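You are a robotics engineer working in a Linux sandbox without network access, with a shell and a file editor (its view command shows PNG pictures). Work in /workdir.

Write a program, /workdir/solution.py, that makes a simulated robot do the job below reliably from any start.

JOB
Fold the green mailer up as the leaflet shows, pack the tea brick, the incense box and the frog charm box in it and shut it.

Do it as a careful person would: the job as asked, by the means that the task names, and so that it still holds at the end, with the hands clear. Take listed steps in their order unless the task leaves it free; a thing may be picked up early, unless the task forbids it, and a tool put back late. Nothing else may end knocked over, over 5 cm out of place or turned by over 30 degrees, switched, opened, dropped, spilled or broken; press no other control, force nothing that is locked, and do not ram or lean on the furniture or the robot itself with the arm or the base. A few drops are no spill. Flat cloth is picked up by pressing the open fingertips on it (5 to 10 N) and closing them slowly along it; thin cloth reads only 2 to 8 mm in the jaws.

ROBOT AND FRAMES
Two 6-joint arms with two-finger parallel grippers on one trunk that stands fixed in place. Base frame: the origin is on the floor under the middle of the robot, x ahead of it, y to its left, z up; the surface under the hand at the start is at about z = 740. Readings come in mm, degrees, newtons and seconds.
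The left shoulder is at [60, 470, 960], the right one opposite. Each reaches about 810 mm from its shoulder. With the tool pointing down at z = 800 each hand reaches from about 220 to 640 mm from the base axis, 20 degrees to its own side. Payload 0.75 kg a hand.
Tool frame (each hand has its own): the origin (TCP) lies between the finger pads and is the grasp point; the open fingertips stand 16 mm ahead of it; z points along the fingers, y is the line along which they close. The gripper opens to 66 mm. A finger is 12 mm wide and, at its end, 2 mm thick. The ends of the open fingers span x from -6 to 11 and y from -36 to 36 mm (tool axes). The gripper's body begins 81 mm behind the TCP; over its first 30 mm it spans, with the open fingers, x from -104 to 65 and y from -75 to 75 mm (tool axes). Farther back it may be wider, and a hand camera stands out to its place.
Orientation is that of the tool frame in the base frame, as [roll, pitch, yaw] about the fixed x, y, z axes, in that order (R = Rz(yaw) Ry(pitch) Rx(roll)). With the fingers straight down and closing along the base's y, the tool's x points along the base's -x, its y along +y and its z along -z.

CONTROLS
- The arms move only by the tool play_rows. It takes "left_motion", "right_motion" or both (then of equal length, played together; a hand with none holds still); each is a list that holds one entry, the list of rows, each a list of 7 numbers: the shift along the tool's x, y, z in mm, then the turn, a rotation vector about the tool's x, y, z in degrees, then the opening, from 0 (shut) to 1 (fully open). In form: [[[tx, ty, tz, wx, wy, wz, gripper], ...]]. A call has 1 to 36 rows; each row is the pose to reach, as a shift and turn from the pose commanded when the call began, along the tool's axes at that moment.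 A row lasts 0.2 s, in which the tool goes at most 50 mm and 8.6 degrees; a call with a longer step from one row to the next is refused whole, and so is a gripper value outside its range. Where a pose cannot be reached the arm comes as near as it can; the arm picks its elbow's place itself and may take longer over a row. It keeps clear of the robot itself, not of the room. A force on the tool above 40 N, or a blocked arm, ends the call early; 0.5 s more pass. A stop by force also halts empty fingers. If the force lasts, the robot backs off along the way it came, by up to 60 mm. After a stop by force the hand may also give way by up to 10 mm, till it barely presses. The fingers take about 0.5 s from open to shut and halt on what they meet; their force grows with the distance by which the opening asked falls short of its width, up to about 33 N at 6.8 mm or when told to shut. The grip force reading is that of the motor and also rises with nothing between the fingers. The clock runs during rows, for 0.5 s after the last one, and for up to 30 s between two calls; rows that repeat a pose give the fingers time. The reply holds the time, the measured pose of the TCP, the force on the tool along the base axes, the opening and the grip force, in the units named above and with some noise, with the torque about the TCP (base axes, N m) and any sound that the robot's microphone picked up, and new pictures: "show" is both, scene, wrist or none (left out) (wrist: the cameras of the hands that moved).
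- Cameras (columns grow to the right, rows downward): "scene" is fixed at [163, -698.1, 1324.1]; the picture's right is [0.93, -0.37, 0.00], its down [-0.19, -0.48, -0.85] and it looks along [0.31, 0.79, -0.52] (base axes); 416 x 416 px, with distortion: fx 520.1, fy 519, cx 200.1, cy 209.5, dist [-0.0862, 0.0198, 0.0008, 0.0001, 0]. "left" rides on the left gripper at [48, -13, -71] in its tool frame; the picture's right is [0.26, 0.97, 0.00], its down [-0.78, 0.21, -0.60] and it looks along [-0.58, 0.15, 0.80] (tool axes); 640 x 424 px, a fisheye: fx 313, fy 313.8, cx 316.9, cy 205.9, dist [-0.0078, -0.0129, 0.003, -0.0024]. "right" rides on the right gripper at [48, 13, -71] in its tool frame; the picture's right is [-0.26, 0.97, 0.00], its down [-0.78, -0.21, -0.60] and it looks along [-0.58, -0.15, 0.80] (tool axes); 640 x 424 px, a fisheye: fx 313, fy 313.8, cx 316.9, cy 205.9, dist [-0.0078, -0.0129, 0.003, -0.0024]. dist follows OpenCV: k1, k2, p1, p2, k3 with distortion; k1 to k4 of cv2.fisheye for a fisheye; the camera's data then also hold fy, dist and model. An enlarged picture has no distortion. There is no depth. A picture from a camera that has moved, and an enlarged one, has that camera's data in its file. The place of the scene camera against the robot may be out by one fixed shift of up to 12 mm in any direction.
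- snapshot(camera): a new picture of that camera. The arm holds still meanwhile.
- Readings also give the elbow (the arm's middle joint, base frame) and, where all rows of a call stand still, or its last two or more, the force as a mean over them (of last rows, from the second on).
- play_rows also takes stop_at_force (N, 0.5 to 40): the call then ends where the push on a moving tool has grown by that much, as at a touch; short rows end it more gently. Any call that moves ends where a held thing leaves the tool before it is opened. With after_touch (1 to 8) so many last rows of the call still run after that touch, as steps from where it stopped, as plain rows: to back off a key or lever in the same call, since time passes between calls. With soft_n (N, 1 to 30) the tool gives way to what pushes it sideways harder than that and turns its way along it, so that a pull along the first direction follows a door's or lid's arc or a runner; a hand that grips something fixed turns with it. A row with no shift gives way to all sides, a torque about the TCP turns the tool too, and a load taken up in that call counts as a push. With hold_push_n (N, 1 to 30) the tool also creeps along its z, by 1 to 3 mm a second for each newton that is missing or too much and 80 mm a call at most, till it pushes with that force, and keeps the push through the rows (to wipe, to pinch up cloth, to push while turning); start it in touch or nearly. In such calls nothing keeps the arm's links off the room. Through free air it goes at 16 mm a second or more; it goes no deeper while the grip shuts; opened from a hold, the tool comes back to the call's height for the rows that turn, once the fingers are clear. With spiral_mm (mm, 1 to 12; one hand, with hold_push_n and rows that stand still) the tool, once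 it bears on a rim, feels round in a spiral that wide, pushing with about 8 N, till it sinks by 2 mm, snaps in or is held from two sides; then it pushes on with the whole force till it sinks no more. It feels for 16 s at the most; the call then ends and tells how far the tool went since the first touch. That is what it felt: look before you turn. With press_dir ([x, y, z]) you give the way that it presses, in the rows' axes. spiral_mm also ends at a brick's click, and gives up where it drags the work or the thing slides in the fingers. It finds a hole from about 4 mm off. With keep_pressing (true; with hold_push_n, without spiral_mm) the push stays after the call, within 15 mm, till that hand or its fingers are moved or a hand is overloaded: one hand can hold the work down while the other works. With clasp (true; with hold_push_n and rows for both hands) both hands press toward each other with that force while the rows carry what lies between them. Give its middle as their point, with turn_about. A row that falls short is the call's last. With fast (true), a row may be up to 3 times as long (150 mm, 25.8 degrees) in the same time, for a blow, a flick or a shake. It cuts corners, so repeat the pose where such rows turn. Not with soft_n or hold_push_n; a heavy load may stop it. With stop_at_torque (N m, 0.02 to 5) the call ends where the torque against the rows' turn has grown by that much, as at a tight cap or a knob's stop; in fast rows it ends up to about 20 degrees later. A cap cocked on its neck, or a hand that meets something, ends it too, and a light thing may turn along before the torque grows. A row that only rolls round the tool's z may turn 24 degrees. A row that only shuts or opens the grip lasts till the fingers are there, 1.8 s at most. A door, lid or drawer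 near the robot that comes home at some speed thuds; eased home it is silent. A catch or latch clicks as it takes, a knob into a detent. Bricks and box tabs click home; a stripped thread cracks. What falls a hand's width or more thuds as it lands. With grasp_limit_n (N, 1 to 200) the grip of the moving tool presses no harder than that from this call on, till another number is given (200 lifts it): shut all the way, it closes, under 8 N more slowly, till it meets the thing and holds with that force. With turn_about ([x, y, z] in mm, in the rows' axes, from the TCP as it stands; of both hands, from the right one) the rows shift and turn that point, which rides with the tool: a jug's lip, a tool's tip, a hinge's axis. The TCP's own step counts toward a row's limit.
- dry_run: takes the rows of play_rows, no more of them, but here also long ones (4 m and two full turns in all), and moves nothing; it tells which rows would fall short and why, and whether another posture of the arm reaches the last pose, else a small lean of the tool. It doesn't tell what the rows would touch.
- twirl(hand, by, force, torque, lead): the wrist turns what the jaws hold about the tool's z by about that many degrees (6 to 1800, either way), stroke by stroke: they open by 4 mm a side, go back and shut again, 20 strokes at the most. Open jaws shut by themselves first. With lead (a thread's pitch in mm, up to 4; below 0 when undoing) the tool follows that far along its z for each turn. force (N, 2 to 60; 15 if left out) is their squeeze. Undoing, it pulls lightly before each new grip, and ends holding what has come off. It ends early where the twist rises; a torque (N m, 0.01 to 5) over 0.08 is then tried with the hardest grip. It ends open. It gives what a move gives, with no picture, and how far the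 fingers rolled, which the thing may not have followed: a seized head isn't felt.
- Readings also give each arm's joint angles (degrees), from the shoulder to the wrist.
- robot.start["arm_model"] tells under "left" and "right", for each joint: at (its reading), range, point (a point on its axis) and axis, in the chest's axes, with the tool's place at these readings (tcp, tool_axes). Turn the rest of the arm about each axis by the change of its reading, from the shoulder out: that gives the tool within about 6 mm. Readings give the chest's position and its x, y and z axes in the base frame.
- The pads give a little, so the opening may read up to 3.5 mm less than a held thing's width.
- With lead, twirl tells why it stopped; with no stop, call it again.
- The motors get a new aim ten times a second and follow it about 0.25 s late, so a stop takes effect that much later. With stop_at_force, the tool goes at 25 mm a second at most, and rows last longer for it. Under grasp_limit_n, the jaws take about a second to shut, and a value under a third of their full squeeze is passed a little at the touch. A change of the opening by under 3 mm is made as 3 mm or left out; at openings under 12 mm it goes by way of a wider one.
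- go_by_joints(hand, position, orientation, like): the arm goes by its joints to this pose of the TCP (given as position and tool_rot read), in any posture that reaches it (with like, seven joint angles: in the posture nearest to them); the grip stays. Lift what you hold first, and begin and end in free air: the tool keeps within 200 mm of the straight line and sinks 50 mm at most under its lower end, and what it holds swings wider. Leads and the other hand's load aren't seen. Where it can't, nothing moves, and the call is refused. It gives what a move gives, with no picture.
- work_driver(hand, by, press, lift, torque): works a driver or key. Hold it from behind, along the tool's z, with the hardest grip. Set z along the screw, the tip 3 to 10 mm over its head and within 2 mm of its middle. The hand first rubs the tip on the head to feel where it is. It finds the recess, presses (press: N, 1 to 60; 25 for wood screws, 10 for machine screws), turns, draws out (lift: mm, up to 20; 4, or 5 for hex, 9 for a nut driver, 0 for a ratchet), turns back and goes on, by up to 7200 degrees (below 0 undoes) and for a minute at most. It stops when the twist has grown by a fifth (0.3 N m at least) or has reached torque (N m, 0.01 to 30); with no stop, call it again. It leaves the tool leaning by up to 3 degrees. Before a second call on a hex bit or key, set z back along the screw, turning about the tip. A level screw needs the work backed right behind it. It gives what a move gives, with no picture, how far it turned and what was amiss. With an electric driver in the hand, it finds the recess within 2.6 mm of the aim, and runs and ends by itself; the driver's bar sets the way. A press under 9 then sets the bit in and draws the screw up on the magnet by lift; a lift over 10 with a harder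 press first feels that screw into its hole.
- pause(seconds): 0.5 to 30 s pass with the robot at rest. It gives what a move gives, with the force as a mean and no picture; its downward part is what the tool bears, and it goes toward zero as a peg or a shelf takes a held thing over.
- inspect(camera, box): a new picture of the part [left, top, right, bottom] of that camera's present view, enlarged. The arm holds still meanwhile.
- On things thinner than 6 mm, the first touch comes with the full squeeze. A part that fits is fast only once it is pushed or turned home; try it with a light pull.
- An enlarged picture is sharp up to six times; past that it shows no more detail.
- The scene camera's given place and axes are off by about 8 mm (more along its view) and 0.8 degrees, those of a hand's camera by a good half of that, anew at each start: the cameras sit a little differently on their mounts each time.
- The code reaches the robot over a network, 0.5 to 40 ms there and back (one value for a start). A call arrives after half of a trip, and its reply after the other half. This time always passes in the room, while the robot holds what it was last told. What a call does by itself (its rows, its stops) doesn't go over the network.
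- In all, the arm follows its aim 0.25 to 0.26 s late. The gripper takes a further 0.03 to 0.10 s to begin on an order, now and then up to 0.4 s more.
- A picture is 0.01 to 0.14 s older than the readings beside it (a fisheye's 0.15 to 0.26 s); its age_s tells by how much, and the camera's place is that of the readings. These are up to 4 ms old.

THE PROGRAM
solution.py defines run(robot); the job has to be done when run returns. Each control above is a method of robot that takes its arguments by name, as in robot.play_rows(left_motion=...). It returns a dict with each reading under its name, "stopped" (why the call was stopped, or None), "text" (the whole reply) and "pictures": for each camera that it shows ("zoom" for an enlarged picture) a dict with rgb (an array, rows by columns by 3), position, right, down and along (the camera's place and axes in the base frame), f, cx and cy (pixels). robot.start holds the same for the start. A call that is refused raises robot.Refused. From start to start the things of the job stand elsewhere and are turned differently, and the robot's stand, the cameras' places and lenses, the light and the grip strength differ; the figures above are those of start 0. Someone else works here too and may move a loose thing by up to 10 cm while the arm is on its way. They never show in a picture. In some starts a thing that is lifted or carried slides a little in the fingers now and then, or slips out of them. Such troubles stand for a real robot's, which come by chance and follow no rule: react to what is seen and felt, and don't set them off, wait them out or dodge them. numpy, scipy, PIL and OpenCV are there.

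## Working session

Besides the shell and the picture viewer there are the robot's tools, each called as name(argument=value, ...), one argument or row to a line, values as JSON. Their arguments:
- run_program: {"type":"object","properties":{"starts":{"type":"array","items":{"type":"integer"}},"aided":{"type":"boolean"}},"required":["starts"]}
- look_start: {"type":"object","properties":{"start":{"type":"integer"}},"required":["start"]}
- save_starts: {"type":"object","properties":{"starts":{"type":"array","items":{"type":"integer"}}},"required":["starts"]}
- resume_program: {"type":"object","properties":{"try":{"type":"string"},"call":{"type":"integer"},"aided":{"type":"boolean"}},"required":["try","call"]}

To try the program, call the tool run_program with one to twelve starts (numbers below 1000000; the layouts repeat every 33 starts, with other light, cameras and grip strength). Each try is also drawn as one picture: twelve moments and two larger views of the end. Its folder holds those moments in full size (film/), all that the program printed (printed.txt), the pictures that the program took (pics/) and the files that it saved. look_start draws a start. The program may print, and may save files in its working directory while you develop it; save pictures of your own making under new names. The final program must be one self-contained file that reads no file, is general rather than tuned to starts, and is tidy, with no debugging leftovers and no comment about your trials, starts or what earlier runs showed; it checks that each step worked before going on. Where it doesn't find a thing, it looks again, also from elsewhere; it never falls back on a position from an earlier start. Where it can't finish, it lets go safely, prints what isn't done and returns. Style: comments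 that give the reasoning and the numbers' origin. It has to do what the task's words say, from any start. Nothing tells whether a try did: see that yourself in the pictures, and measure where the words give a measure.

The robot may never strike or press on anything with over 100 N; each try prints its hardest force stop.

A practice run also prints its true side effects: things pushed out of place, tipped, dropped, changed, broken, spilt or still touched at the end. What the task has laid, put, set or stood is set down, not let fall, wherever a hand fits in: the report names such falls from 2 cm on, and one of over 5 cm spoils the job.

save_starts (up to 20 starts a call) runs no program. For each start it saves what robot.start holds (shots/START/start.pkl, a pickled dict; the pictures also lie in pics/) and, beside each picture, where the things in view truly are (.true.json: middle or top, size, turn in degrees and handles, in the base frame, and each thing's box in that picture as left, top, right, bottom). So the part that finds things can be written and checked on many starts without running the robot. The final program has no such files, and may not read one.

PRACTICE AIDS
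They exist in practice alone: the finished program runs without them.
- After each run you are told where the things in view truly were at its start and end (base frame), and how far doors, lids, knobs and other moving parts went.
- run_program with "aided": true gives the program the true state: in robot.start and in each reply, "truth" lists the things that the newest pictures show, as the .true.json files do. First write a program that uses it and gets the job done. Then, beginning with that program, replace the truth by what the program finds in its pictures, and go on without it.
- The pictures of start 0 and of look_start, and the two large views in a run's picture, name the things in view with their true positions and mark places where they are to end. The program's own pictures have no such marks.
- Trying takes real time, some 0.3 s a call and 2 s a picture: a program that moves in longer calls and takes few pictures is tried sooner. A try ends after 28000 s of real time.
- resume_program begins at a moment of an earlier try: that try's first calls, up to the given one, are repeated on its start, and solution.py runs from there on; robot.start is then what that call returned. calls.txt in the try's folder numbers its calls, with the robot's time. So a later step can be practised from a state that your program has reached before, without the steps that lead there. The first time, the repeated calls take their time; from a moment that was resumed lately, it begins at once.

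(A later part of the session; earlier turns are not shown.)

run_program(
  starts=[4,5,8,12,19,21,25,31],
  aided=true,
)

```text
start 4: the program ran to its end; ended at 827 s after 293 calls; force stops 0; side effects: none; picture: runs/088_start4/film.png
truly, at the start (base frame, mm): green mailer middle [314.0, -37.0, 741.0], turned -107.0 degrees; tea brick middle [591.0, 302.0, 748.0], turned -176.0 degrees; green mailer inside top [318.0, -38.0, 743.0], turned -107.0 degrees; incense box middle [591.0, -298.0, 748.0], turned 76.0 degrees; frog charm box middle [505.0, -339.0, 748.0], turned -179.0 degrees; green mailer left front ear middle [266.0, 89.0, 741.0], turned to -0.0 degrees (shut 90.0, open 0.0); green mailer right inner wall middle [257.0, -224.0, 741.0], turned to -0.0 degrees (shut 90.0, open 0.0); green mailer right wall top middle [268.0, -189.0, 741.0], turned to -0.0 degrees (shut 90.0, open 0.0); green mailer right back ear middle [362.0, -164.0, 741.0], turned to 0.0 degrees (shut 90.0, open 0.0); green mailer left outer wall middle [350.0, 79.0, 741.0], turned to -0.0 degrees (shut 90.0, open 0.0); green mailer right outer wall middle [278.0, -154.0, 741.0], turned to -0.0 degrees (shut 90.0, open 0.0); green mailer left wall top middle [360.0, 115.0, 741.0], turned to -0.0 degrees (shut 90.0, open 0.0); green mailer front wall middle [234.0, -13.0, 741.0], turned to 0.0 degrees (shut 90.0, open 0.0); green mailer right lid wing middle [443.0, -183.0, 741.0], turned to 0.0 degrees (shut 90.0, open 0.0); green mailer left inner wall middle [371.0, 149.0, 741.0], turned to -0.0 degrees (shut 90.0, open 0.0); green mailer left back ear middle [424.0, 41.0, 741.0], turned to 0.0 degrees (shut 90.0, open 0.0)
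truly, at the end (base frame, mm): green mailer middle [410.0, 10.0, 741.0], turned -86.0 degrees; tea brick middle [591.0, 302.0, 748.0], turned -176.0 degrees; green mailer inside top [414.0, 10.0, 743.0], turned -86.0 degrees; incense box middle [591.0, -298.0, 748.0], turned 76.0 degrees; frog charm box middle [505.0, -339.0, 748.0], turned -179.0 degrees; green mailer left lid wing middle [491.0, 118.0, 850.0], turned to 0.1 degrees (shut 90.0, open 0.0); green mailer right lid wing middle [506.0, -85.0, 850.0], turned to 0.1 degrees (shut 90.0, open 0.0); green mailer right front ear middle [375.0, -77.0, 779.0], turned to 93.4 degrees (shut 90.0, open 0.0); green mailer right inner wall middle [425.0, -185.0, 742.0], turned to 0.1 degrees (shut 90.0, open 0.0); green mailer right wall top middle [422.0, -149.0, 742.0], turned to 0.2 degrees (shut 90.0, open 0.0); green mailer left inner wall middle [396.0, 204.0, 743.0], turned to 0.7 degrees (shut 90.0, open 0.0); green mailer left front ear middle [363.0, 90.0, 779.0], turned to 92.7 degrees (shut 90.0, open 0.0); green mailer left back ear middle [444.0, 97.0, 779.0], turned to 89.9 degrees (shut 90.0, open 0.0); green mailer left wall top middle [398.0, 168.0, 742.0], turned to 1.1 degrees (shut 90.0, open 0.0); green mailer tuck flap middle [521.0, 18.0, 926.0], turned to 6.2 degrees (shut 90.0, open 0.0); green mailer right outer wall middle [419.0, -112.0, 742.0], turned to 0.0 degrees (shut 90.0, open 0.0)
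truly, parts that move: green mailer left front ear turns from 90 (shut) to 0 (open) degrees: -0 at the start, -27.7 to 172 on the way, 92.7 at the end; green mailer right inner wall turns from 90 (shut) to 0 (open) degrees: -0 at the start, -0 to 0.1 on the way, 0.1 at the end; green mailer right wall top turns from 90 (shut) to 0 (open) degrees: -0 at the start, -0.1 to 0.2 on the way, 0.2 at the end; green mailer right back ear turns from 90 (shut) to 0 (open) degrees: 0 at the start, -32.6 to 168.6 on the way, 90 at the end; green mailer left outer wall turns from 90 (shut) to 0 (open) degrees: -0 at the start, -0.6 to -0 on the way, -0 at the end; green mailer right outer wall turns from 90 (shut) to 0 (open) degrees: -0 at the start, -0 to -0 on the way, 0 at the end; green mailer left wall top turns from 90 (shut) to 0 (open) degrees: -0 at the start, -0.2 to 1.3 on the way, 1.1 at the end; green mailer front wall turns from 90 (shut) to 0 (open) degrees: 0 at the start, 0 to 148.6 on the way, 68.9 at the end
FAIL 293 Trouble('standing the back wall up')

start 5: the program ran to its end; ended at 1558 s after 568 calls; force stops 1, the hardest at 40 N; side effects: none; picture: runs/088_start5/film.png
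truly, at the start (base frame, mm): green mailer middle [309.0, 30.0, 741.0], turned -84.0 degrees; tea brick middle [446.0, 246.0, 748.0], turned 71.0 degrees; green mailer inside top [313.0, 30.0, 743.0], turned -84.0 degrees; incense box middle [415.0, -252.0, 748.0], turned -166.0 degrees; frog charm box middle [293.0, -269.0, 748.0], turned 23.0 degrees; green mailer right inner wall middle [328.0, -164.0, 741.0], turned to -0.0 degrees (shut 90.0, open 0.0); green mailer right wall top middle [324.0, -128.0, 741.0], turned to -0.0 degrees (shut 90.0, open 0.0); green mailer right outer wall middle [321.0, -92.0, 741.0], turned to -0.0 degrees (shut 90.0, open 0.0); green mailer right back ear middle [401.0, -69.0, 741.0], turned to 0.0 degrees (shut 90.0, open 0.0); green mailer left back ear middle [380.0, 145.0, 741.0], turned to 0.0 degrees (shut 90.0, open 0.0); green mailer left outer wall middle [296.0, 151.0, 741.0], turned to -0.0 degrees (shut 90.0, open 0.0); green mailer back wall middle [392.0, 38.0, 741.0], turned to -0.0 degrees (shut 90.0, open 0.0); green mailer left wall top middle [293.0, 188.0, 741.0], turned to -0.0 degrees (shut 90.0, open 0.0); green mailer right front ear middle [237.0, -85.0, 741.0], turned to -0.0 degrees (shut 90.0, open 0.0); green mailer right lid wing middle [484.0, -55.0, 741.0], turned to 0.0 degrees (shut 90.0, open 0.0); green mailer left front ear middle [216.0, 128.0, 741.0], turned to -0.0 degrees (shut 90.0, open 0.0)
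truly, at the end (base frame, mm): green mailer middle [392.0, 8.0, 741.0], turned -88.0 degrees; tea brick middle [291.0, 327.0, 748.0], turned 89.0 degrees; green mailer inside top [396.0, 8.0, 743.0], turned -88.0 degrees; incense box middle [484.0, -287.0, 748.0], turned -91.0 degrees; frog charm box middle [293.0, -269.0, 748.0], turned 23.0 degrees; green mailer left lid wing middle [438.0, 111.0, 857.0], turned to 0.1 degrees (shut 90.0, open 0.0); green mailer right lid wing middle [446.0, -92.0, 857.0], turned to 1.2 degrees (shut 90.0, open 0.0); green mailer left wall top middle [388.0, 93.0, 809.0], turned to 83.8 degrees (shut 90.0, open 0.0); green mailer right wall top middle [397.0, -122.0, 797.0], turned to 35.0 degrees (shut 90.0, open 0.0); green mailer right inner wall middle [396.0, -92.0, 812.0], turned to 73.2 degrees (shut 90.0, open 0.0); green mailer tuck flap middle [440.0, 10.0, 936.0], turned to 5.4 degrees (shut 90.0, open 0.0); green mailer left outer wall middle [388.0, 96.0, 775.0], turned to 89.6 degrees (shut 90.0, open 0.0); green mailer left inner wall middle [388.0, 89.0, 777.0], turned to 95.6 degrees (shut 90.0, open 0.0); green mailer left back ear middle [417.0, 94.0, 774.0], turned to 89.4 degrees (shut 90.0, open 0.0); green mailer right outer wall middle [396.0, -102.0, 768.0], turned to 51.5 degrees (shut 90.0, open 0.0); green mailer right front ear middle [367.0, -79.0, 773.0], turned to 89.0 degrees (shut 90.0, open 0.0)
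truly, parts that move: green mailer right inner wall turns from 90 (shut) to 0 (open) degrees: -0 at the start, -0 to 122.7 on the way, 73.2 at the end; green mailer right wall top turns from 90 (shut) to 0 (open) degrees: -0 at the start, -0.4 to 62.2 on the way, 35 at the end; green mailer right outer wall turns from 90 (shut) to 0 (open) degrees: -0 at the start, -0 to 90.4 on the way, 51.5 at the end; green mailer right back ear turns from 90 (shut) to 0 (open) degrees: 0 at the start, -33.6 to 167 on the way, 88.8 at the end; green mailer left back ear turns from 90 (shut) to 0 (open) degrees: 0 at the start, -33.6 to 172 on the way, 89.4 at the end; green mailer left outer wall turns from 90 (shut) to 0 (open) degrees: -0 at the start, -0 to 90.5 on the way, 89.6 at the end; green mailer back wall turns from 90 (shut) to 0 (open) degrees: -0 at the start, -0 to 150.5 on the way, 89.3 at the end; green mailer left wall top turns from 90 (shut) to 0 (open) degrees: -0 at the start, -0.2 to 83.8 on the way, 83.8 at the end
FAIL 562 Trouble('raising the side walls and rolling them in')

start 8: the program ran to its end; ended at 2095 s after 756 calls; force stops 0; side effects: none; picture: runs/088_start8/film.png
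truly, at the start (base frame, mm): green mailer middle [319.0, 35.0, 741.0], turned -99.0 degrees; tea brick middle [484.0, 343.0, 748.0], turned -163.0 degrees; green mailer inside top [323.0, 34.0, 743.0], turned -99.0 degrees; incense box middle [451.0, -265.0, 748.0], turned -13.0 degrees; frog charm box middle [531.0, -176.0, 748.0], turned 119.0 degrees; green mailer right inner wall middle [287.0, -157.0, 741.0], turned to -0.0 degrees (shut 90.0, open 0.0); green mailer right wall top middle [293.0, -122.0, 741.0], turned to -0.0 degrees (shut 90.0, open 0.0); green mailer right outer wall middle [299.0, -86.0, 741.0], turned to -0.0 degrees (shut 90.0, open 0.0); green mailer right back ear middle [383.0, -85.0, 741.0], turned to 0.0 degrees (shut 90.0, open 0.0); green mailer left outer wall middle [339.0, 155.0, 741.0], turned to -0.0 degrees (shut 90.0, open 0.0); green mailer left wall top middle [345.0, 191.0, 741.0], turned to -0.0 degrees (shut 90.0, open 0.0); green mailer left front ear middle [255.0, 154.0, 741.0], turned to -0.0 degrees (shut 90.0, open 0.0); green mailer right front ear middle [220.0, -57.0, 741.0], turned to -0.0 degrees (shut 90.0, open 0.0); green mailer left inner wall middle [351.0, 227.0, 741.0], turned to -0.0 degrees (shut 90.0, open 0.0); green mailer left back ear middle [418.0, 127.0, 741.0], turned to 0.0 degrees (shut 90.0, open 0.0); green mailer right lid wing middle [466.0, -93.0, 741.0], turned to 0.0 degrees (shut 90.0, open 0.0)
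truly, at the end (base frame, mm): green mailer left wall top middle [410.0, 84.0, 808.0], turned to 92.2 degrees (shut 90.0, open 0.0); green mailer right wall top middle [401.0, -86.0, 808.0], turned to 92.4 degrees (shut 90.0, open 0.0); green mailer left outer wall middle [410.0, 87.0, 775.0], turned to 89.6 degrees (shut 90.0, open 0.0); green mailer left lid wing middle [411.0, 75.0, 782.0], turned to 92.0 degrees (shut 90.0, open 0.0); green mailer right outer wall middle [401.0, -89.0, 775.0], turned to 89.6 degrees (shut 90.0, open 0.0); green mailer left inner wall middle [410.0, 80.0, 776.0], turned to 87.2 degrees (shut 90.0, open 0.0); green mailer right lid wing middle [404.0, -77.0, 782.0], turned to 93.4 degrees (shut 90.0, open 0.0); green mailer right inner wall middle [401.0, -82.0, 776.0], turned to 87.0 degrees (shut 90.0, open 0.0); small yellow cup middle [360.0, -400.0, 759.0], turned -90.0 degrees; green mailer lid middle [406.0, -1.0, 807.0], turned to 91.2 degrees (shut 90.0, open 0.0); small teal cup middle [450.0, -400.0, 759.0], turned -90.0 degrees; green mailer front wall middle [355.0, 2.0, 775.0], turned to 89.2 degrees (shut 90.0, open 0.0); green mailer tuck flap middle [358.0, 1.0, 775.0], turned to 88.4 degrees (shut 90.0, open 0.0); green mailer back wall middle [455.0, -4.0, 775.0], turned to 91.1 degrees (shut 90.0, open 0.0); small white cup middle [540.0, -400.0, 759.0], turned -90.0 degrees; stepped side middle [475.0, -490.0, 811.0], turned -90.0 degrees
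truly, parts that move: green mailer right inner wall turns from 90 (shut) to 0 (open) degrees: -0 at the start, -0 to 113.6 on the way, 87 at the end; green mailer right wall top turns from 90 (shut) to 0 (open) degrees: -0 at the start, -0.1 to 97.4 on the way, 92.4 at the end; green mailer right outer wall turns from 90 (shut) to 0 (open) degrees: -0 at the start, -0 to 90.4 on the way, 89.6 at the end; green mailer right back ear turns from 90 (shut) to 0 (open) degrees: 0 at the start, -31.1 to 167.3 on the way, 89.4 at the end; green mailer left outer wall turns from 90 (shut) to 0 (open) degrees: -0 at the start, -0.6 to 90.7 on the way, 89.6 at the end; green mailer left wall top turns from 90 (shut) to 0 (open) degrees: -0 at the start, -0.3 to 95 on the way, 92.2 at the end; green mailer left front ear turns from 90 (shut) to 0 (open) degrees: -0 at the start, -29.2 to 172 on the way, 89.4 at the end; green mailer right front ear turns from 90 (shut) to 0 (open) degrees: -0 at the start, -29.2 to 172 on the way, 89.5 at the end
END 756 2095.2

start 12: the program ran to its end; ended at 2263 s after 845 calls; force stops 2, the hardest at 40 N; side effects: none; picture: runs/088_start12/film.png
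truly, at the start (base frame, mm): green mailer middle [287.0, -28.0, 741.0], turned -94.0 degrees; tea brick middle [461.0, 264.0, 748.0], turned -96.0 degrees; green mailer inside top [291.0, -28.0, 743.0], turned -94.0 degrees; incense box middle [530.0, -182.0, 748.0], turned 127.0 degrees; frog charm box middle [403.0, -249.0, 748.0], turned -151.0 degrees; green mailer right lid wing middle [446.0, -140.0, 741.0], turned to 0.0 degrees (shut 90.0, open 0.0); green mailer right back ear middle [363.0, -140.0, 741.0], turned to 0.0 degrees (shut 90.0, open 0.0); green mailer left wall top middle [298.0, 131.0, 741.0], turned to -0.0 degrees (shut 90.0, open 0.0); green mailer left outer wall middle [296.0, 94.0, 741.0], turned to -0.0 degrees (shut 90.0, open 0.0); green mailer left inner wall middle [301.0, 166.0, 741.0], turned to -0.0 degrees (shut 90.0, open 0.0); green mailer left back ear middle [377.0, 73.0, 741.0], turned to 0.0 degrees (shut 90.0, open 0.0); green mailer right inner wall middle [274.0, -222.0, 741.0], turned to -0.0 degrees (shut 90.0, open 0.0); green mailer right wall top middle [277.0, -186.0, 741.0], turned to -0.0 degrees (shut 90.0, open 0.0); green mailer right outer wall middle [279.0, -150.0, 741.0], turned to -0.0 degrees (shut 90.0, open 0.0); green mailer left front ear middle [212.0, 85.0, 741.0], turned to -0.0 degrees (shut 90.0, open 0.0); green mailer lid middle [454.0, -39.0, 741.0], turned to -0.0 degrees (shut 90.0, open 0.0)
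truly, at the end (base frame, mm): green mailer right wall top middle [398.0, -101.0, 808.0], turned to 93.0 degrees (shut 90.0, open 0.0); green mailer left wall top middle [408.0, 69.0, 808.0], turned to 93.2 degrees (shut 90.0, open 0.0); green mailer right outer wall middle [397.0, -104.0, 775.0], turned to 89.6 degrees (shut 90.0, open 0.0); green mailer right lid wing middle [400.0, -91.0, 782.0], turned to 93.8 degrees (shut 90.0, open 0.0); green mailer left outer wall middle [408.0, 73.0, 775.0], turned to 89.6 degrees (shut 90.0, open 0.0); green mailer right inner wall middle [398.0, -97.0, 776.0], turned to 86.4 degrees (shut 90.0, open 0.0); green mailer left lid wing middle [409.0, 60.0, 782.0], turned to 92.5 degrees (shut 90.0, open 0.0); green mailer left inner wall middle [407.0, 66.0, 775.0], turned to 86.2 degrees (shut 90.0, open 0.0); green mailer lid middle [403.0, -16.0, 806.0], turned to 91.3 degrees (shut 90.0, open 0.0); green mailer tuck flap middle [355.0, -13.0, 774.0], turned to 88.3 degrees (shut 90.0, open 0.0); green mailer front wall middle [352.0, -13.0, 775.0], turned to 89.2 degrees (shut 90.0, open 0.0); green mailer back wall middle [452.0, -19.0, 775.0], turned to 91.1 degrees (shut 90.0, open 0.0); small teal cup middle [400.0, -450.0, 759.0], turned -90.0 degrees; small yellow cup middle [310.0, -450.0, 759.0], turned -90.0 degrees; small white cup middle [490.0, -450.0, 759.0], turned -90.0 degrees; stepped side middle [425.0, -540.0, 811.0], turned -90.0 degrees
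truly, parts that move: green mailer right lid wing turns from 90 (shut) to 0 (open) degrees: 0 at the start, -0.7 to 172 on the way, 93.8 at the end; green mailer right back ear turns from 90 (shut) to 0 (open) degrees: 0 at the start, -32.5 to 171.9 on the way, 89.4 at the end; green mailer left wall top turns from 90 (shut) to 0 (open) degrees: -0 at the start, -0.5 to 95 on the way, 93.2 at the end; green mailer left outer wall turns from 90 (shut) to 0 (open) degrees: -0 at the start, -0 to 90.5 on the way, 89.6 at the end; green mailer left inner wall turns from 90 (shut) to 0 (open) degrees: -0 at the start, -0 to 115.3 on the way, 86.2 at the end; green mailer left back ear turns from 90 (shut) to 0 (open) degrees: 0 at the start, -32.5 to 170.8 on the way, 89.4 at the end; green mailer right inner wall turns from 90 (shut) to 0 (open) degrees: -0 at the start, -0.1 to 113.8 on the way, 86.4 at the end; green mailer right wall top turns from 90 (shut) to 0 (open) degrees: -0 at the start, -0.3 to 95.1 on the way, 93 at the end
END 845 2263.2

start 19: the program ran to its end; ended at 1299 s after 472 calls; force stops 1, the hardest at 40 N; side effects: none; picture: runs/088_start19/film.png
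truly, at the start (base frame, mm): green mailer middle [334.0, 112.0, 741.0], turned -82.0 degrees; tea brick middle [537.0, 318.0, 748.0], turned 61.0 degrees; green mailer inside top [338.0, 112.0, 743.0], turned -82.0 degrees; incense box middle [431.0, -199.0, 748.0], turned 112.0 degrees; frog charm box middle [615.0, -218.0, 748.0], turned 35.0 degrees; green mailer left back ear middle [400.0, 230.0, 741.0], turned to 0.0 degrees (shut 90.0, open 0.0); green mailer back wall middle [417.0, 124.0, 741.0], turned to -0.0 degrees (shut 90.0, open 0.0); green mailer left outer wall middle [316.0, 232.0, 741.0], turned to -0.0 degrees (shut 90.0, open 0.0); green mailer right inner wall middle [362.0, -81.0, 741.0], turned to -0.0 degrees (shut 90.0, open 0.0); green mailer left wall top middle [311.0, 269.0, 741.0], turned to -0.0 degrees (shut 90.0, open 0.0); green mailer left lid wing middle [484.0, 236.0, 741.0], turned to 0.0 degrees (shut 90.0, open 0.0); green mailer right wall top middle [357.0, -46.0, 741.0], turned to -0.0 degrees (shut 90.0, open 0.0); green mailer lid middle [499.0, 136.0, 741.0], turned to -0.0 degrees (shut 90.0, open 0.0); green mailer left inner wall middle [306.0, 304.0, 741.0], turned to -0.0 degrees (shut 90.0, open 0.0); green mailer left front ear middle [237.0, 206.0, 741.0], turned to -0.0 degrees (shut 90.0, open 0.0); green mailer right outer wall middle [351.0, -9.0, 741.0], turned to -0.0 degrees (shut 90.0, open 0.0)
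truly, at the end (base frame, mm): green mailer middle [404.0, -4.0, 741.0], turned -92.0 degrees; tea brick middle [537.0, 318.0, 748.0], turned 61.0 degrees; green mailer inside top [408.0, -4.0, 743.0], turned -92.0 degrees; incense box middle [503.0, -266.0, 748.0], turned 180.0 degrees; frog charm box middle [615.0, -218.0, 748.0], turned 35.0 degrees; green mailer right lid wing middle [464.0, -108.0, 856.0], turned to 1.3 degrees (shut 90.0, open 0.0); green mailer left lid wing middle [472.0, 95.0, 856.0], turned to 0.1 degrees (shut 90.0, open 0.0); green mailer left wall top middle [409.0, 126.0, 797.0], turned to 39.4 degrees (shut 90.0, open 0.0); green mailer left inner wall middle [408.0, 95.0, 812.0], turned to 69.3 degrees (shut 90.0, open 0.0); green mailer right inner wall middle [396.0, -199.0, 742.0], turned to 0.1 degrees (shut 90.0, open 0.0); green mailer right front ear middle [370.0, -87.0, 775.0], turned to 93.1 degrees (shut 90.0, open 0.0); green mailer right wall top middle [398.0, -163.0, 742.0], turned to -0.1 degrees (shut 90.0, open 0.0); green mailer tuck flap middle [473.0, -7.0, 935.0], turned to 8.1 degrees (shut 90.0, open 0.0); green mailer right back ear middle [433.0, -91.0, 776.0], turned to 89.4 degrees (shut 90.0, open 0.0); green mailer left outer wall middle [408.0, 105.0, 768.0], turned to 51.5 degrees (shut 90.0, open 0.0); green mailer left front ear middle [377.0, 82.0, 775.0], turned to 89.4 degrees (shut 90.0, open 0.0)
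truly, parts that move: green mailer left back ear turns from 90 (shut) to 0 (open) degrees: 0 at the start, -32.2 to 169.3 on the way, 87.5 at the end; green mailer back wall turns from 90 (shut) to 0 (open) degrees: -0 at the start, -0 to 150.1 on the way, 82.8 at the end; green mailer left outer wall turns from 90 (shut) to 0 (open) degrees: -0 at the start, -0 to 90.5 on the way, 51.5 at the end; green mailer right inner wall turns from 90 (shut) to 0 (open) degrees: -0 at the start, -0 to 0.2 on the way, 0.1 at the end; green mailer left wall top turns from 90 (shut) to 0 (open) degrees: -0 at the start, -0.7 to 72.4 on the way, 39.4 at the end; green mailer left lid wing turns from 90 (shut) to 0 (open) degrees: 0 at the start, -0.1 to 0.1 on the way, 0.1 at the end; green mailer right wall top turns from 90 (shut) to 0 (open) degrees: -0 at the start, -0.2 to 0.6 on the way, -0.1 at the end; green mailer lid turns from 90 (shut) to 0 (open) degrees: -0 at the start, -0 to 6.5 on the way, 0.8 at the end
FAIL 465 Trouble('raising the side walls and rolling them in')

start 21: the program ran to its end; ended at 1666 s after 621 calls; force stops 3, the hardest at 48 N; side effects: none; picture: runs/088_start21/film.png
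truly, at the start (base frame, mm): green mailer middle [312.0, 101.0, 741.0], turned -119.0 degrees; tea brick middle [530.0, 280.0, 748.0], turned 147.0 degrees; green mailer inside top [315.0, 99.0, 743.0], turned -119.0 degrees; incense box middle [390.0, -233.0, 748.0], turned -118.0 degrees; frog charm box middle [506.0, -216.0, 748.0], turned -59.0 degrees; green mailer left wall top middle [388.0, 241.0, 741.0], turned to -0.0 degrees (shut 90.0, open 0.0); green mailer left back ear middle [436.0, 156.0, 741.0], turned to 0.0 degrees (shut 90.0, open 0.0); green mailer left outer wall middle [370.0, 208.0, 741.0], turned to -0.0 degrees (shut 90.0, open 0.0); green mailer left inner wall middle [405.0, 272.0, 741.0], turned to -0.0 degrees (shut 90.0, open 0.0); green mailer left lid wing middle [506.0, 111.0, 741.0], turned to 0.0 degrees (shut 90.0, open 0.0); green mailer left front ear middle [291.0, 235.0, 741.0], turned to -0.0 degrees (shut 90.0, open 0.0); green mailer back wall middle [385.0, 61.0, 741.0], turned to -0.0 degrees (shut 90.0, open 0.0); green mailer lid middle [458.0, 21.0, 741.0], turned to -0.0 degrees (shut 90.0, open 0.0); green mailer front wall middle [238.0, 142.0, 741.0], turned to 0.0 degrees (shut 90.0, open 0.0); green mailer right lid wing middle [408.0, -67.0, 741.0], turned to 0.0 degrees (shut 90.0, open 0.0); green mailer right back ear middle [332.0, -32.0, 741.0], turned to 0.0 degrees (shut 90.0, open 0.0)
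truly, at the end (base frame, mm): green mailer middle [407.0, 13.0, 741.0], turned -83.0 degrees; tea brick middle [530.0, 280.0, 748.0], turned 147.0 degrees; green mailer inside top [411.0, 13.0, 743.0], turned -83.0 degrees; incense box middle [289.0, -289.0, 748.0], turned -89.0 degrees; frog charm box middle [500.0, -286.0, 748.0], turned -44.0 degrees; green mailer left lid wing middle [447.0, 120.0, 857.0], turned to 0.1 degrees (shut 90.0, open 0.0); green mailer left wall top middle [397.0, 97.0, 808.0], turned to 94.1 degrees (shut 90.0, open 0.0); green mailer right wall top middle [422.0, -117.0, 798.0], turned to 34.9 degrees (shut 90.0, open 0.0); green mailer right lid wing middle [470.0, -82.0, 857.0], turned to 1.3 degrees (shut 90.0, open 0.0); green mailer right inner wall middle [419.0, -87.0, 813.0], turned to 71.5 degrees (shut 90.0, open 0.0); green mailer tuck flap middle [457.0, 19.0, 936.0], turned to 5.6 degrees (shut 90.0, open 0.0); green mailer left outer wall middle [397.0, 101.0, 775.0], turned to 89.6 degrees (shut 90.0, open 0.0); green mailer left inner wall middle [398.0, 93.0, 775.0], turned to 85.3 degrees (shut 90.0, open 0.0); green mailer right outer wall middle [420.0, -96.0, 768.0], turned to 51.6 degrees (shut 90.0, open 0.0); green mailer right front ear middle [389.0, -75.0, 773.0], turned to 88.9 degrees (shut 90.0, open 0.0); green mailer lid middle [459.0, 19.0, 857.0], turned to -0.1 degrees (shut 90.0, open 0.0)
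truly, parts that move: green mailer left wall top turns from 90 (shut) to 0 (open) degrees: -0 at the start, -0.5 to 97.2 on the way, 94.1 at the end; green mailer left back ear turns from 90 (shut) to 0 (open) degrees: 0 at the start, -35.1 to 172 on the way, 89.4 at the end; green mailer left outer wall turns from 90 (shut) to 0 (open) degrees: -0 at the start, -0.1 to 90.4 on the way, 89.6 at the end; green mailer left inner wall turns from 90 (shut) to 0 (open) degrees: -0 at the start, -0 to 112.7 on the way, 85.3 at the end; green mailer left lid wing turns from 90 (shut) to 0 (open) degrees: 0 at the start, 0 to 0.1 on the way, 0.1 at the end; green mailer left front ear turns from 90 (shut) to 0 (open) degrees: -0 at the start, -27.8 to 172 on the way, 89.4 at the end; green mailer back wall turns from 90 (shut) to 0 (open) degrees: -0 at the start, -0 to 150.9 on the way, 89.3 at the end; green mailer lid turns from 90 (shut) to 0 (open) degrees: -0 at the start, -0.2 to 7.2 on the way, -0.1 at the end
FAIL 617 Trouble('raising the side walls and rolling them in')

start 25: the program ran to its end; ended at 1278 s after 472 calls; force stops 1, the hardest at 40 N; side effects: none; picture: runs/088_start25/film.png
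truly, at the start (base frame, mm): green mailer middle [298.0, 32.0, 741.0], turned -69.0 degrees; tea brick middle [406.0, 322.0, 748.0], turned -40.0 degrees; green mailer inside top [302.0, 33.0, 743.0], turned -69.0 degrees; incense box middle [542.0, -233.0, 748.0], turned 124.0 degrees; frog charm box middle [325.0, -260.0, 748.0], turned 68.0 degrees; green mailer right wall top middle [355.0, -116.0, 741.0], turned to -0.0 degrees (shut 90.0, open 0.0); green mailer right inner wall middle [368.0, -150.0, 741.0], turned to -0.0 degrees (shut 90.0, open 0.0); green mailer right outer wall middle [342.0, -82.0, 741.0], turned to -0.0 degrees (shut 90.0, open 0.0); green mailer right front ear middle [260.0, -98.0, 741.0], turned to -0.0 degrees (shut 90.0, open 0.0); green mailer right back ear middle [414.0, -38.0, 741.0], turned to 0.0 degrees (shut 90.0, open 0.0); green mailer left outer wall middle [254.0, 145.0, 741.0], turned to -0.0 degrees (shut 90.0, open 0.0); green mailer left front ear middle [182.0, 102.0, 741.0], turned to -0.0 degrees (shut 90.0, open 0.0); green mailer front wall middle [220.0, 1.0, 741.0], turned to 0.0 degrees (shut 90.0, open 0.0); green mailer left wall top middle [240.0, 180.0, 741.0], turned to -0.0 degrees (shut 90.0, open 0.0); green mailer left back ear middle [336.0, 161.0, 741.0], turned to 0.0 degrees (shut 90.0, open 0.0); green mailer back wall middle [376.0, 62.0, 741.0], turned to -0.0 degrees (shut 90.0, open 0.0)
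truly, at the end (base frame, mm): green mailer middle [389.0, -2.0, 741.0], turned -92.0 degrees; tea brick middle [287.0, 328.0, 748.0], turned -90.0 degrees; green mailer inside top [393.0, -2.0, 743.0], turned -92.0 degrees; incense box middle [542.0, -233.0, 748.0], turned 124.0 degrees; frog charm box middle [481.0, -310.0, 748.0], turned -1.0 degrees; green mailer right lid wing middle [449.0, -105.0, 856.0], turned to 1.3 degrees (shut 90.0, open 0.0); green mailer left lid wing middle [456.0, 98.0, 856.0], turned to 0.1 degrees (shut 90.0, open 0.0); green mailer left wall top middle [393.0, 128.0, 797.0], turned to 35.4 degrees (shut 90.0, open 0.0); green mailer left inner wall middle [392.0, 98.0, 813.0], turned to 71.5 degrees (shut 90.0, open 0.0); green mailer left outer wall middle [393.0, 107.0, 768.0], turned to 51.3 degrees (shut 90.0, open 0.0); green mailer right inner wall middle [383.0, -197.0, 742.0], turned to 0.1 degrees (shut 90.0, open 0.0); green mailer left front ear middle [362.0, 84.0, 775.0], turned to 89.4 degrees (shut 90.0, open 0.0); green mailer tuck flap middle [458.0, -4.0, 935.0], turned to 5.4 degrees (shut 90.0, open 0.0); green mailer right wall top middle [384.0, -161.0, 742.0], turned to -0.2 degrees (shut 90.0, open 0.0); green mailer right front ear middle [356.0, -85.0, 775.0], turned to 93.1 degrees (shut 90.0, open 0.0); green mailer right back ear middle [419.0, -88.0, 776.0], turned to 89.7 degrees (shut 90.0, open 0.0)
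truly, parts that move: green mailer right wall top turns from 90 (shut) to 0 (open) degrees: -0 at the start, -0.2 to 0.7 on the way, -0.2 at the end; green mailer right inner wall turns from 90 (shut) to 0 (open) degrees: -0 at the start, -0 to 0.2 on the way, 0.1 at the end; green mailer right outer wall turns from 90 (shut) to 0 (open) degrees: -0 at the start, -0 to 0.5 on the way, 0.1 at the end; green mailer right front ear turns from 90 (shut) to 0 (open) degrees: -0 at the start, -29.2 to 172 on the way, 93.1 at the end; green mailer right back ear turns from 90 (shut) to 0 (open) degrees: 0 at the start, -28.9 to 168.9 on the way, 89.7 at the end; green mailer left outer wall turns from 90 (shut) to 0 (open) degrees: -0 at the start, -0 to 90.4 on the way, 51.3 at the end; green mailer left front ear turns from 90 (shut) to 0 (open) degrees: -0 at the start, -29.2 to 172 on the way, 89.4 at the end; green mailer front wall turns from 90 (shut) to 0 (open) degrees: 0 at the start, 0 to 149.5 on the way, 86.7 at the end
FAIL 468 Trouble('raising the side walls and rolling them in')

start 31: the program ran to its end; ended at 2061 s after 741 calls; force stops 1, the hardest at 40 N; side effects: none; picture: runs/088_start31/film.png
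truly, at the start (base frame, mm): green mailer middle [263.0, -39.0, 741.0], turned -94.0 degrees; tea brick middle [400.0, 332.0, 748.0], turned -1.0 degrees; green mailer inside top [267.0, -39.0, 743.0], turned -94.0 degrees; incense box middle [431.0, -293.0, 748.0], turned -68.0 degrees; frog charm box middle [527.0, -231.0, 748.0], turned 134.0 degrees; green mailer left back ear middle [352.0, 63.0, 741.0], turned to 0.0 degrees (shut 90.0, open 0.0); green mailer right lid wing middle [422.0, -151.0, 741.0], turned to 0.0 degrees (shut 90.0, open 0.0); green mailer left outer wall middle [270.0, 83.0, 741.0], turned to -0.0 degrees (shut 90.0, open 0.0); green mailer right back ear middle [338.0, -151.0, 741.0], turned to 0.0 degrees (shut 90.0, open 0.0); green mailer left wall top middle [273.0, 120.0, 741.0], turned to -0.0 degrees (shut 90.0, open 0.0); green mailer left lid wing middle [435.0, 52.0, 741.0], turned to 0.0 degrees (shut 90.0, open 0.0); green mailer back wall middle [347.0, -44.0, 741.0], turned to -0.0 degrees (shut 90.0, open 0.0); green mailer left inner wall middle [275.0, 155.0, 741.0], turned to -0.0 degrees (shut 90.0, open 0.0); green mailer right inner wall middle [251.0, -233.0, 741.0], turned to -0.0 degrees (shut 90.0, open 0.0); green mailer right wall top middle [253.0, -198.0, 741.0], turned to -0.0 degrees (shut 90.0, open 0.0); green mailer lid middle [429.0, -49.0, 741.0], turned to -0.0 degrees (shut 90.0, open 0.0)
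truly, at the end (base frame, mm): green mailer left wall top middle [401.0, 90.0, 808.0], turned to 93.9 degrees (shut 90.0, open 0.0); green mailer right wall top middle [400.0, -80.0, 808.0], turned to 93.8 degrees (shut 90.0, open 0.0); green mailer right outer wall middle [400.0, -83.0, 775.0], turned to 89.6 degrees (shut 90.0, open 0.0); green mailer right front ear middle [371.0, -80.0, 774.0], turned to 89.5 degrees (shut 90.0, open 0.0); green mailer left outer wall middle [401.0, 94.0, 775.0], turned to 89.6 degrees (shut 90.0, open 0.0); green mailer right lid wing middle [402.0, -70.0, 782.0], turned to 93.8 degrees (shut 90.0, open 0.0); green mailer left lid wing middle [403.0, 80.0, 782.0], turned to 94.1 degrees (shut 90.0, open 0.0); green mailer right inner wall middle [400.0, -76.0, 775.0], turned to 85.6 degrees (shut 90.0, open 0.0); green mailer left inner wall middle [401.0, 87.0, 775.0], turned to 85.4 degrees (shut 90.0, open 0.0); green mailer lid middle [400.0, 5.0, 806.0], turned to 91.5 degrees (shut 90.0, open 0.0); green mailer front wall middle [349.0, 6.0, 775.0], turned to 89.3 degrees (shut 90.0, open 0.0); green mailer tuck flap middle [352.0, 6.0, 774.0], turned to 88.1 degrees (shut 90.0, open 0.0); green mailer back wall middle [450.0, 5.0, 775.0], turned to 91.1 degrees (shut 90.0, open 0.0); small teal cup middle [400.0, -450.0, 759.0], turned -90.0 degrees; small yellow cup middle [310.0, -450.0, 759.0], turned -90.0 degrees; small white cup middle [490.0, -450.0, 759.0], turned -90.0 degrees
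truly, parts that move: green mailer left back ear turns from 90 (shut) to 0 (open) degrees: 0 at the start, -38.3 to 169.6 on the way, 89.4 at the end; green mailer right lid wing turns from 90 (shut) to 0 (open) degrees: 0 at the start, 0 to 170.8 on the way, 93.8 at the end; green mailer left outer wall turns from 90 (shut) to 0 (open) degrees: -0 at the start, -0 to 90.7 on the way, 89.6 at the end; green mailer right back ear turns from 90 (shut) to 0 (open) degrees: 0 at the start, -38.3 to 172 on the way, 89.5 at the end; green mailer left wall top turns from 90 (shut) to 0 (open) degrees: -0 at the start, -0.7 to 95 on the way, 93.9 at the end; green mailer left lid wing turns from 90 (shut) to 0 (open) degrees: 0 at the start, 0 to 172 on the way, 94.1 at the end; green mailer back wall turns from 90 (shut) to 0 (open) degrees: -0 at the start, -0 to 151.7 on the way, 91.1 at the end; green mailer left inner wall turns from 90 (shut) to 0 (open) degrees: -0 at the start, -0 to 115.3 on the way, 85.4 at the end
END 741 2061.1
```

```bash
cd /workdir; cat > dev/sides.sh <<'E'
#!/bin/bash
for d in /workdir/runs/$1_start*; do s=$(basename $d); echo "= $s"; W=170 /workdir/dev/tr.sh $s | sed -n '/mark fold_ears/,/mark make_sides/p' | grep -E "stood|rolled|over|  down at|click|TROUBLE|stage 2|limit" | sed -E 's/\| oF[^|]*\|//; s/ miss/ m/; s/ at / /; s/ m [-0-9.]+ [-0-9.]+ [-0-9.]+ [0-9.]+ / /; s/TROUBLE Trouble/TR/; s/(FE|BE|W)[-+]=(8[7-9]|9[0-3]|-?[0-9])\b//g' | tr -s ' ' | cut -c1-${W:-110} | head -${H:-16}; done
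E
chmod +x dev/sides.sh; H=15 dev/sides.sh 088
```

```text
= 088_start12
427 # sides 1 stage 2 [1, 1, 0] m 405 -0 0 S+=39 T+=1 I+=31
443 stood -11 96 74 m 0.6 1.4 -0.3 F 0 3 1 gap 27.5 S+=90 T+=11 I+=46
445 rolled -14 83 51 m -3.2 2.2 -2.5 F -4 -0 0 gap 21.1 S+=88 T+=79 I+=71
450 over 0 84 17 m 2.6 -0.4 4.1 F 2 -1 1 gap 13.0 S+=90 T+=70 I+=108
453 down -2 86 8 m -0.4 0.6 -5.9 F 4 -6 11 gap 9.0 I+=112
456 down -4 86 8 m -1.9 1.3 -6.4 F 5 -6 22 gap 8.4 
465 # sides 1 stage 2 [1, 1, 1] m 404 -0 -0 S+=51 T+=43 I+=66
469 stood -8 79 76 m 4.3 -4.6 14.8 F -3 -0 13 gap 18.0 BE+=82 S+=49 T+=49 I+=70
471 rolled -7 82 72 m 4.5 -0.6 13.5 F -1 -2 15 gap 18.5 S+=47 T+=41 I+=80
472 ! ['stopped in row 10 (left hand): the force on the tool passed its limit 40 N (the readings are from afte
474 TR('a move was cut short: stopped in row 10 (left hand): the force on the tool passed its limit 40 N (the 
491 # sides 1 stage 2 [1, 1, 2] m 409 -4 -1 front=87 S+=51 I+=66
500 stood -13 84 69 m -0.8 1.1 -1.2 F -0 -0 -0 gap 18.3 S+=87 T+=44 I+=69
502 rolled -15 89 48 m -3.6 6.5 -9.8 F -3 -2 1 gap 19.6 S+=90 T+=68 I+=105
504 over -0 84 16 m 1.8 -0.5 3.5 F 0 2 1 gap 13.2 I+=108
= 088_start19
377 # sides 1 stage 2 [1, 1, 0] m 400 -2 -1 S+=33 T+=1 I+=35
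393 stood -12 95 75 m -0.1 0.7 0.5 F -1 3 1 gap 28.8 S+=90 T+=9 I+=50
395 rolled -14 83 49 m -3.0 2.1 -4.2 F -1 -2 2 gap 20.9 S+=88 T+=72 I+=83
397 over -2 83 16 m 0.7 -1.7 3.1 F 2 -2 2 gap 14.9 T+=70 I+=105
400 down -1 84 14 m 0.7 -0.6 0.2 F 5 -5 16 gap 8.9 S+=90 T+=68 I+=112
403 down -1 85 14 m 0.6 -0.5 -0.1 F 3 -3 23 gap 8.4 
412 # sides 1 stage 2 [1, 1, 1] m 399 -2 -2 S+=51 T+=40 I+=66
416 stood -7 78 76 m 4.6 -5.2 15.0 F -2 1 12 gap 17.5 BE+=86 S+=55 T+=48 I+=69
418 rolled -7 79 73 m 4.2 -2.9 14.5 F -4 2 16 gap 17.8 BE+=83 S+=53
419 ! ['stopped in row 10 (left hand): the force on the tool passed its limit 40 N (the readings are from afte
421 TR('a move was cut short: stopped in row 10 (left hand): the force on the tool passed its limit 40 N (the 
436 # sides 1 stage 2 [1, 1, 2] m 403 -5 -2 front=86 S+=51 T+=39 I+=66
446 stood -12 84 71 m 0.2 0.1 1.0 F 1 0 1 gap 16.1 S+=88
448 rolled -15 88 49 m -3.7 5.5 -8.9 F -3 -3 -0 gap 18.5 T+=65 I+=107
450 over -1 83 15 m 1.7 -1.0 2.7 F -1 1 0 gap 14.2 S+=90 I+=113
= 088_start21
440 # sides 1 stage 2 [1, 1, 0] m 404 4 2 S+=32 T+=21 I+=12
456 stood -12 95 75 m -0.6 0.3 -0.2 F -1 3 -0 gap 28.1 S+=90 T+=32
458 rolled -13 83 51 m -2.0 1.7 -2.6 F -3 0 2 gap 21.8 T+=97 I+=51
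463 over -0 83 19 m 2.2 -1.8 6.0 F 2 -2 0 gap 15.6 T+=71 I+=104
465 ! ['heard: click']
466 down -3 85 8 m -1.4 0.5 -6.5 F 5 -7 10 gap 9.2 back=88 T+=81 I+=99
536 # sides -1 stage 2 [1, 1, 0] m 406 3 2 S-=40 T-=1 I-=31
550 stood -10 98 75 m 1.8 3.0 0.2 F 1 4 2 gap 28.9 S-=90 T-=14 I-=49
552 rolled -14 85 47 m -3.5 3.8 -6.5 F -3 -1 2 gap 21.2 S-=89 T-=41 I-=115
557 over 1 85 17 m 3.0 0.4 4.3 F 2 -1 1 gap 14.6 T-=52 I-=122
560 down -4 87 6 m -1.7 2.4 -8.4 F 4 -6 10 gap 9.0 T-=61 I-=119
563 down -5 88 5 m -3.3 3.2 -9.0 F 3 -6 20 gap 8.7 
571 # sides -1 stage 2 [1, 1, 1] m 406 4 3 T-=35 I-=71
575 stood -8 77 76 m 3.9 -6.2 15.5 F 0 -1 14 gap 17.7 FE-=94 BE-=86 S-=53 T-=41 I-=78
577 rolled -8 80 73 m 3.8 -3.1 15.0 F -1 -3 16 gap 16.2 S-=51
= 088_start25
382 # sides 1 stage 2 [1, 1, 0] m 400 1 -0 S+=32 I+=31
398 stood -12 96 75 m -0.0 1.0 0.3 F -1 2 2 gap 29.0 S+=90 T+=9 I+=42
400 rolled -13 84 50 m -2.6 2.5 -2.9 F -4 -0 2 gap 22.0 S+=88 T+=59 I+=98
402 over -1 83 14 m 1.2 -1.3 1.7 F -1 0 -0 gap 14.8 S+=90 T+=56 I+=120
405 down -3 83 11 m -0.7 -1.6 -3.2 F 4 -6 12 gap 8.7 T+=61 I+=119
408 down -4 84 10 m -1.9 -1.0 -4.1 F 2 -4 20 gap 8.4 
417 # sides 1 stage 2 [1, 1, 1] m 396 2 -1 S+=52 T+=35 I+=70
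421 stood -7 78 76 m 4.6 -5.6 15.3 F -3 1 11 gap 17.7 back=84 BE+=84 T+=40 I+=78
423 rolled -7 82 73 m 4.8 -1.1 14.8 F -3 2 16 gap 17.4 S+=50 T+=36 I+=83
424 ! ['stopped in row 8 (left hand): the force on the tool passed its limit 40 N (the readings are from after
426 TR('a move was cut short: stopped in row 8 (left hand): the force on the tool passed its limit 40 N (the r
441 # sides 1 stage 2 [1, 1, 2] m 397 0 -1 front=87 S+=51 I+=70
449 stood -11 83 74 m 1.0 -0.7 3.0 F -1 1 4 gap 17.7 S+=87
451 rolled -12 87 54 m -0.6 4.1 -3.2 F -0 -4 2 gap 18.6 S+=90 T+=55 I+=115
453 over -1 82 15 m 1.7 -2.1 2.5 F 3 -5 0 gap 13.9 I+=121
= 088_start31
399 # sides 1 stage 2 [1, 1, 0] m 399 -2 0 S+=33 T+=1 I+=30
415 stood -12 98 73 m 0.3 2.8 -1.4 F -3 6 2 gap 28.6 FE+=102 BE+=96 S+=91 T+=18 I+=40
417 rolled -14 83 48 m -3.6 2.1 -4.9 F -0 -1 1 gap 23.5 S+=89 T+=94 I+=57
422 over 0 83 18 m 2.6 -1.3 5.7 F 3 -2 5 gap 13.6 T+=69 I+=107
424 ! ['heard: click']
425 down -1 85 12 m 0.9 -0.1 -1.7 F 4 -4 14 gap 9.2 back=88 T+=82 I+=98
496 # sides -1 stage 2 [1, 1, 0] m 402 -3 -0 S-=40 I-=31
510 stood -12 98 74 m -0.2 3.3 -1.0 F -4 7 1 gap 28.6 S-=90 T-=15 I-=46
512 rolled -15 84 47 m -4.5 3.0 -6.3 F -5 0 -1 gap 21.8 T-=97 I-=59
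514 over 0 83 18 m 2.7 -1.7 5.2 F 1 -1 4 gap 15.0 T-=71 I-=104
516 ! ['heard: click']
517 down -0 84 14 m 2.0 -0.5 -0.2 F 6 -6 14 gap 9.2 T-=81 I-=99
= 088_start4
287 TR('the right hand cannot make its stroke') ['<lambda>:1704', 'stand_back_wall:1219', 'push_over:1123', 'p
293 TR('the right hand cannot make its stroke') ['<lambda>:1704', 'stand_back_wall:1219', 'push_over:1123', 'p
293 TR('the right hand cannot make its stroke') ['<lambda>:1704', 'stand_back_wall:1219', 'push_over:1123', 'p
293 TR('standing the back wall up') ['trial:1872', 'make_sides:1704', 'achieve:1624']
= 088_start5
364 # sides 1 stage 2 [1, 1, 0] m 395 1 0 S+=32 T+=1 I+=31
380 stood -11 96 74 m 0.5 1.5 -0.6 F 1 3 1 gap 28.6 S+=90 T+=10 I+=44
382 rolled -14 83 49 m -3.6 1.9 -4.1 F -3 -1 2 gap 22.9 S+=88 T+=78 I+=75
387 over 0 83 17 m 2.6 -1.5 4.3 F 1 -1 -0 gap 14.4 T+=70 I+=106
390 down 0 84 15 m 2.2 -0.7 0.7 F 5 -7 15 gap 8.7 S+=90 T+=72 I+=108
393 down -1 85 14 m 1.4 -0.5 -0.3 F 2 -3 18 gap 8.4 T+=76 I+=104
405 ! ['heard: click']
471 # sides -1 stage 2 [1, 1, 0] m 390 3 1 S-=38 T-=1 I-=32
488 stood -11 96 75 m 0.5 1.7 -0.0 F -1 3 1 gap 29.2 S-=90 T-=9 I-=45
490 rolled -14 84 48 m -3.8 3.1 -4.8 F -1 1 2 gap 22.6 T-=33 I-=120
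495 over -1 84 16 m 1.3 -0.8 3.7 F -1 0 0 gap 14.8 T-=52 I-=123
498 down -3 86 8 m -0.8 1.1 -5.9 F 4 -6 11 gap 8.8 T-=61 I-=119
501 down -4 86 8 m -2.5 1.4 -6.3 F 4 -4 20 gap 8.4 
509 # sides -1 stage 2 [1, 1, 1] m 389 4 1 T-=35 I-=73
513 stood -9 78 74 m 3.0 -5.7 14.2 F 0 -1 12 gap 17.2 FE-=94 BE-=86 S-=50 T-=38 I-=82
= 088_start8
395 # sides 1 stage 2 [1, 1, 0] m 395 -3 0 S+=32 I+=31
411 stood -11 97 73 m 0.5 2.6 -1.3 F -2 5 2 gap 29.6 FE+=101 BE+=94 S+=91 T+=14 I+=44
413 rolled -14 85 47 m -3.6 4.2 -6.6 F -2 -1 0 gap 23.1 S+=89 T+=93 I+=61
418 over 1 86 17 m 3.0 1.1 4.4 F 0 2 0 gap 12.8 T+=70 I+=108
420 ! ['heard: click']
421 down -1 86 11 m 1.3 1.2 -2.8 F 6 -5 13 gap 9.0 back=88 T+=81 I+=99
492 # sides -1 stage 2 [1, 1, 0] m 397 -3 -1 S-=39 T-=6 I-=26
506 stood -13 96 74 m -1.4 1.2 -0.9 F -1 5 1 gap 29.1 S-=90 T-=17 I-=36
508 rolled -13 84 49 m -2.6 2.5 -3.9 F -4 1 2 gap 23.5 T-=97 I-=51
510 over 0 82 19 m 2.5 -2.4 6.0 F 2 -3 4 gap 15.5 T-=72 I-=102
512 ! ['heard: click']
513 down 1 84 17 m 2.6 -1.1 2.9 F 7 -8 15 gap 8.8 T-=80 I-=100
```

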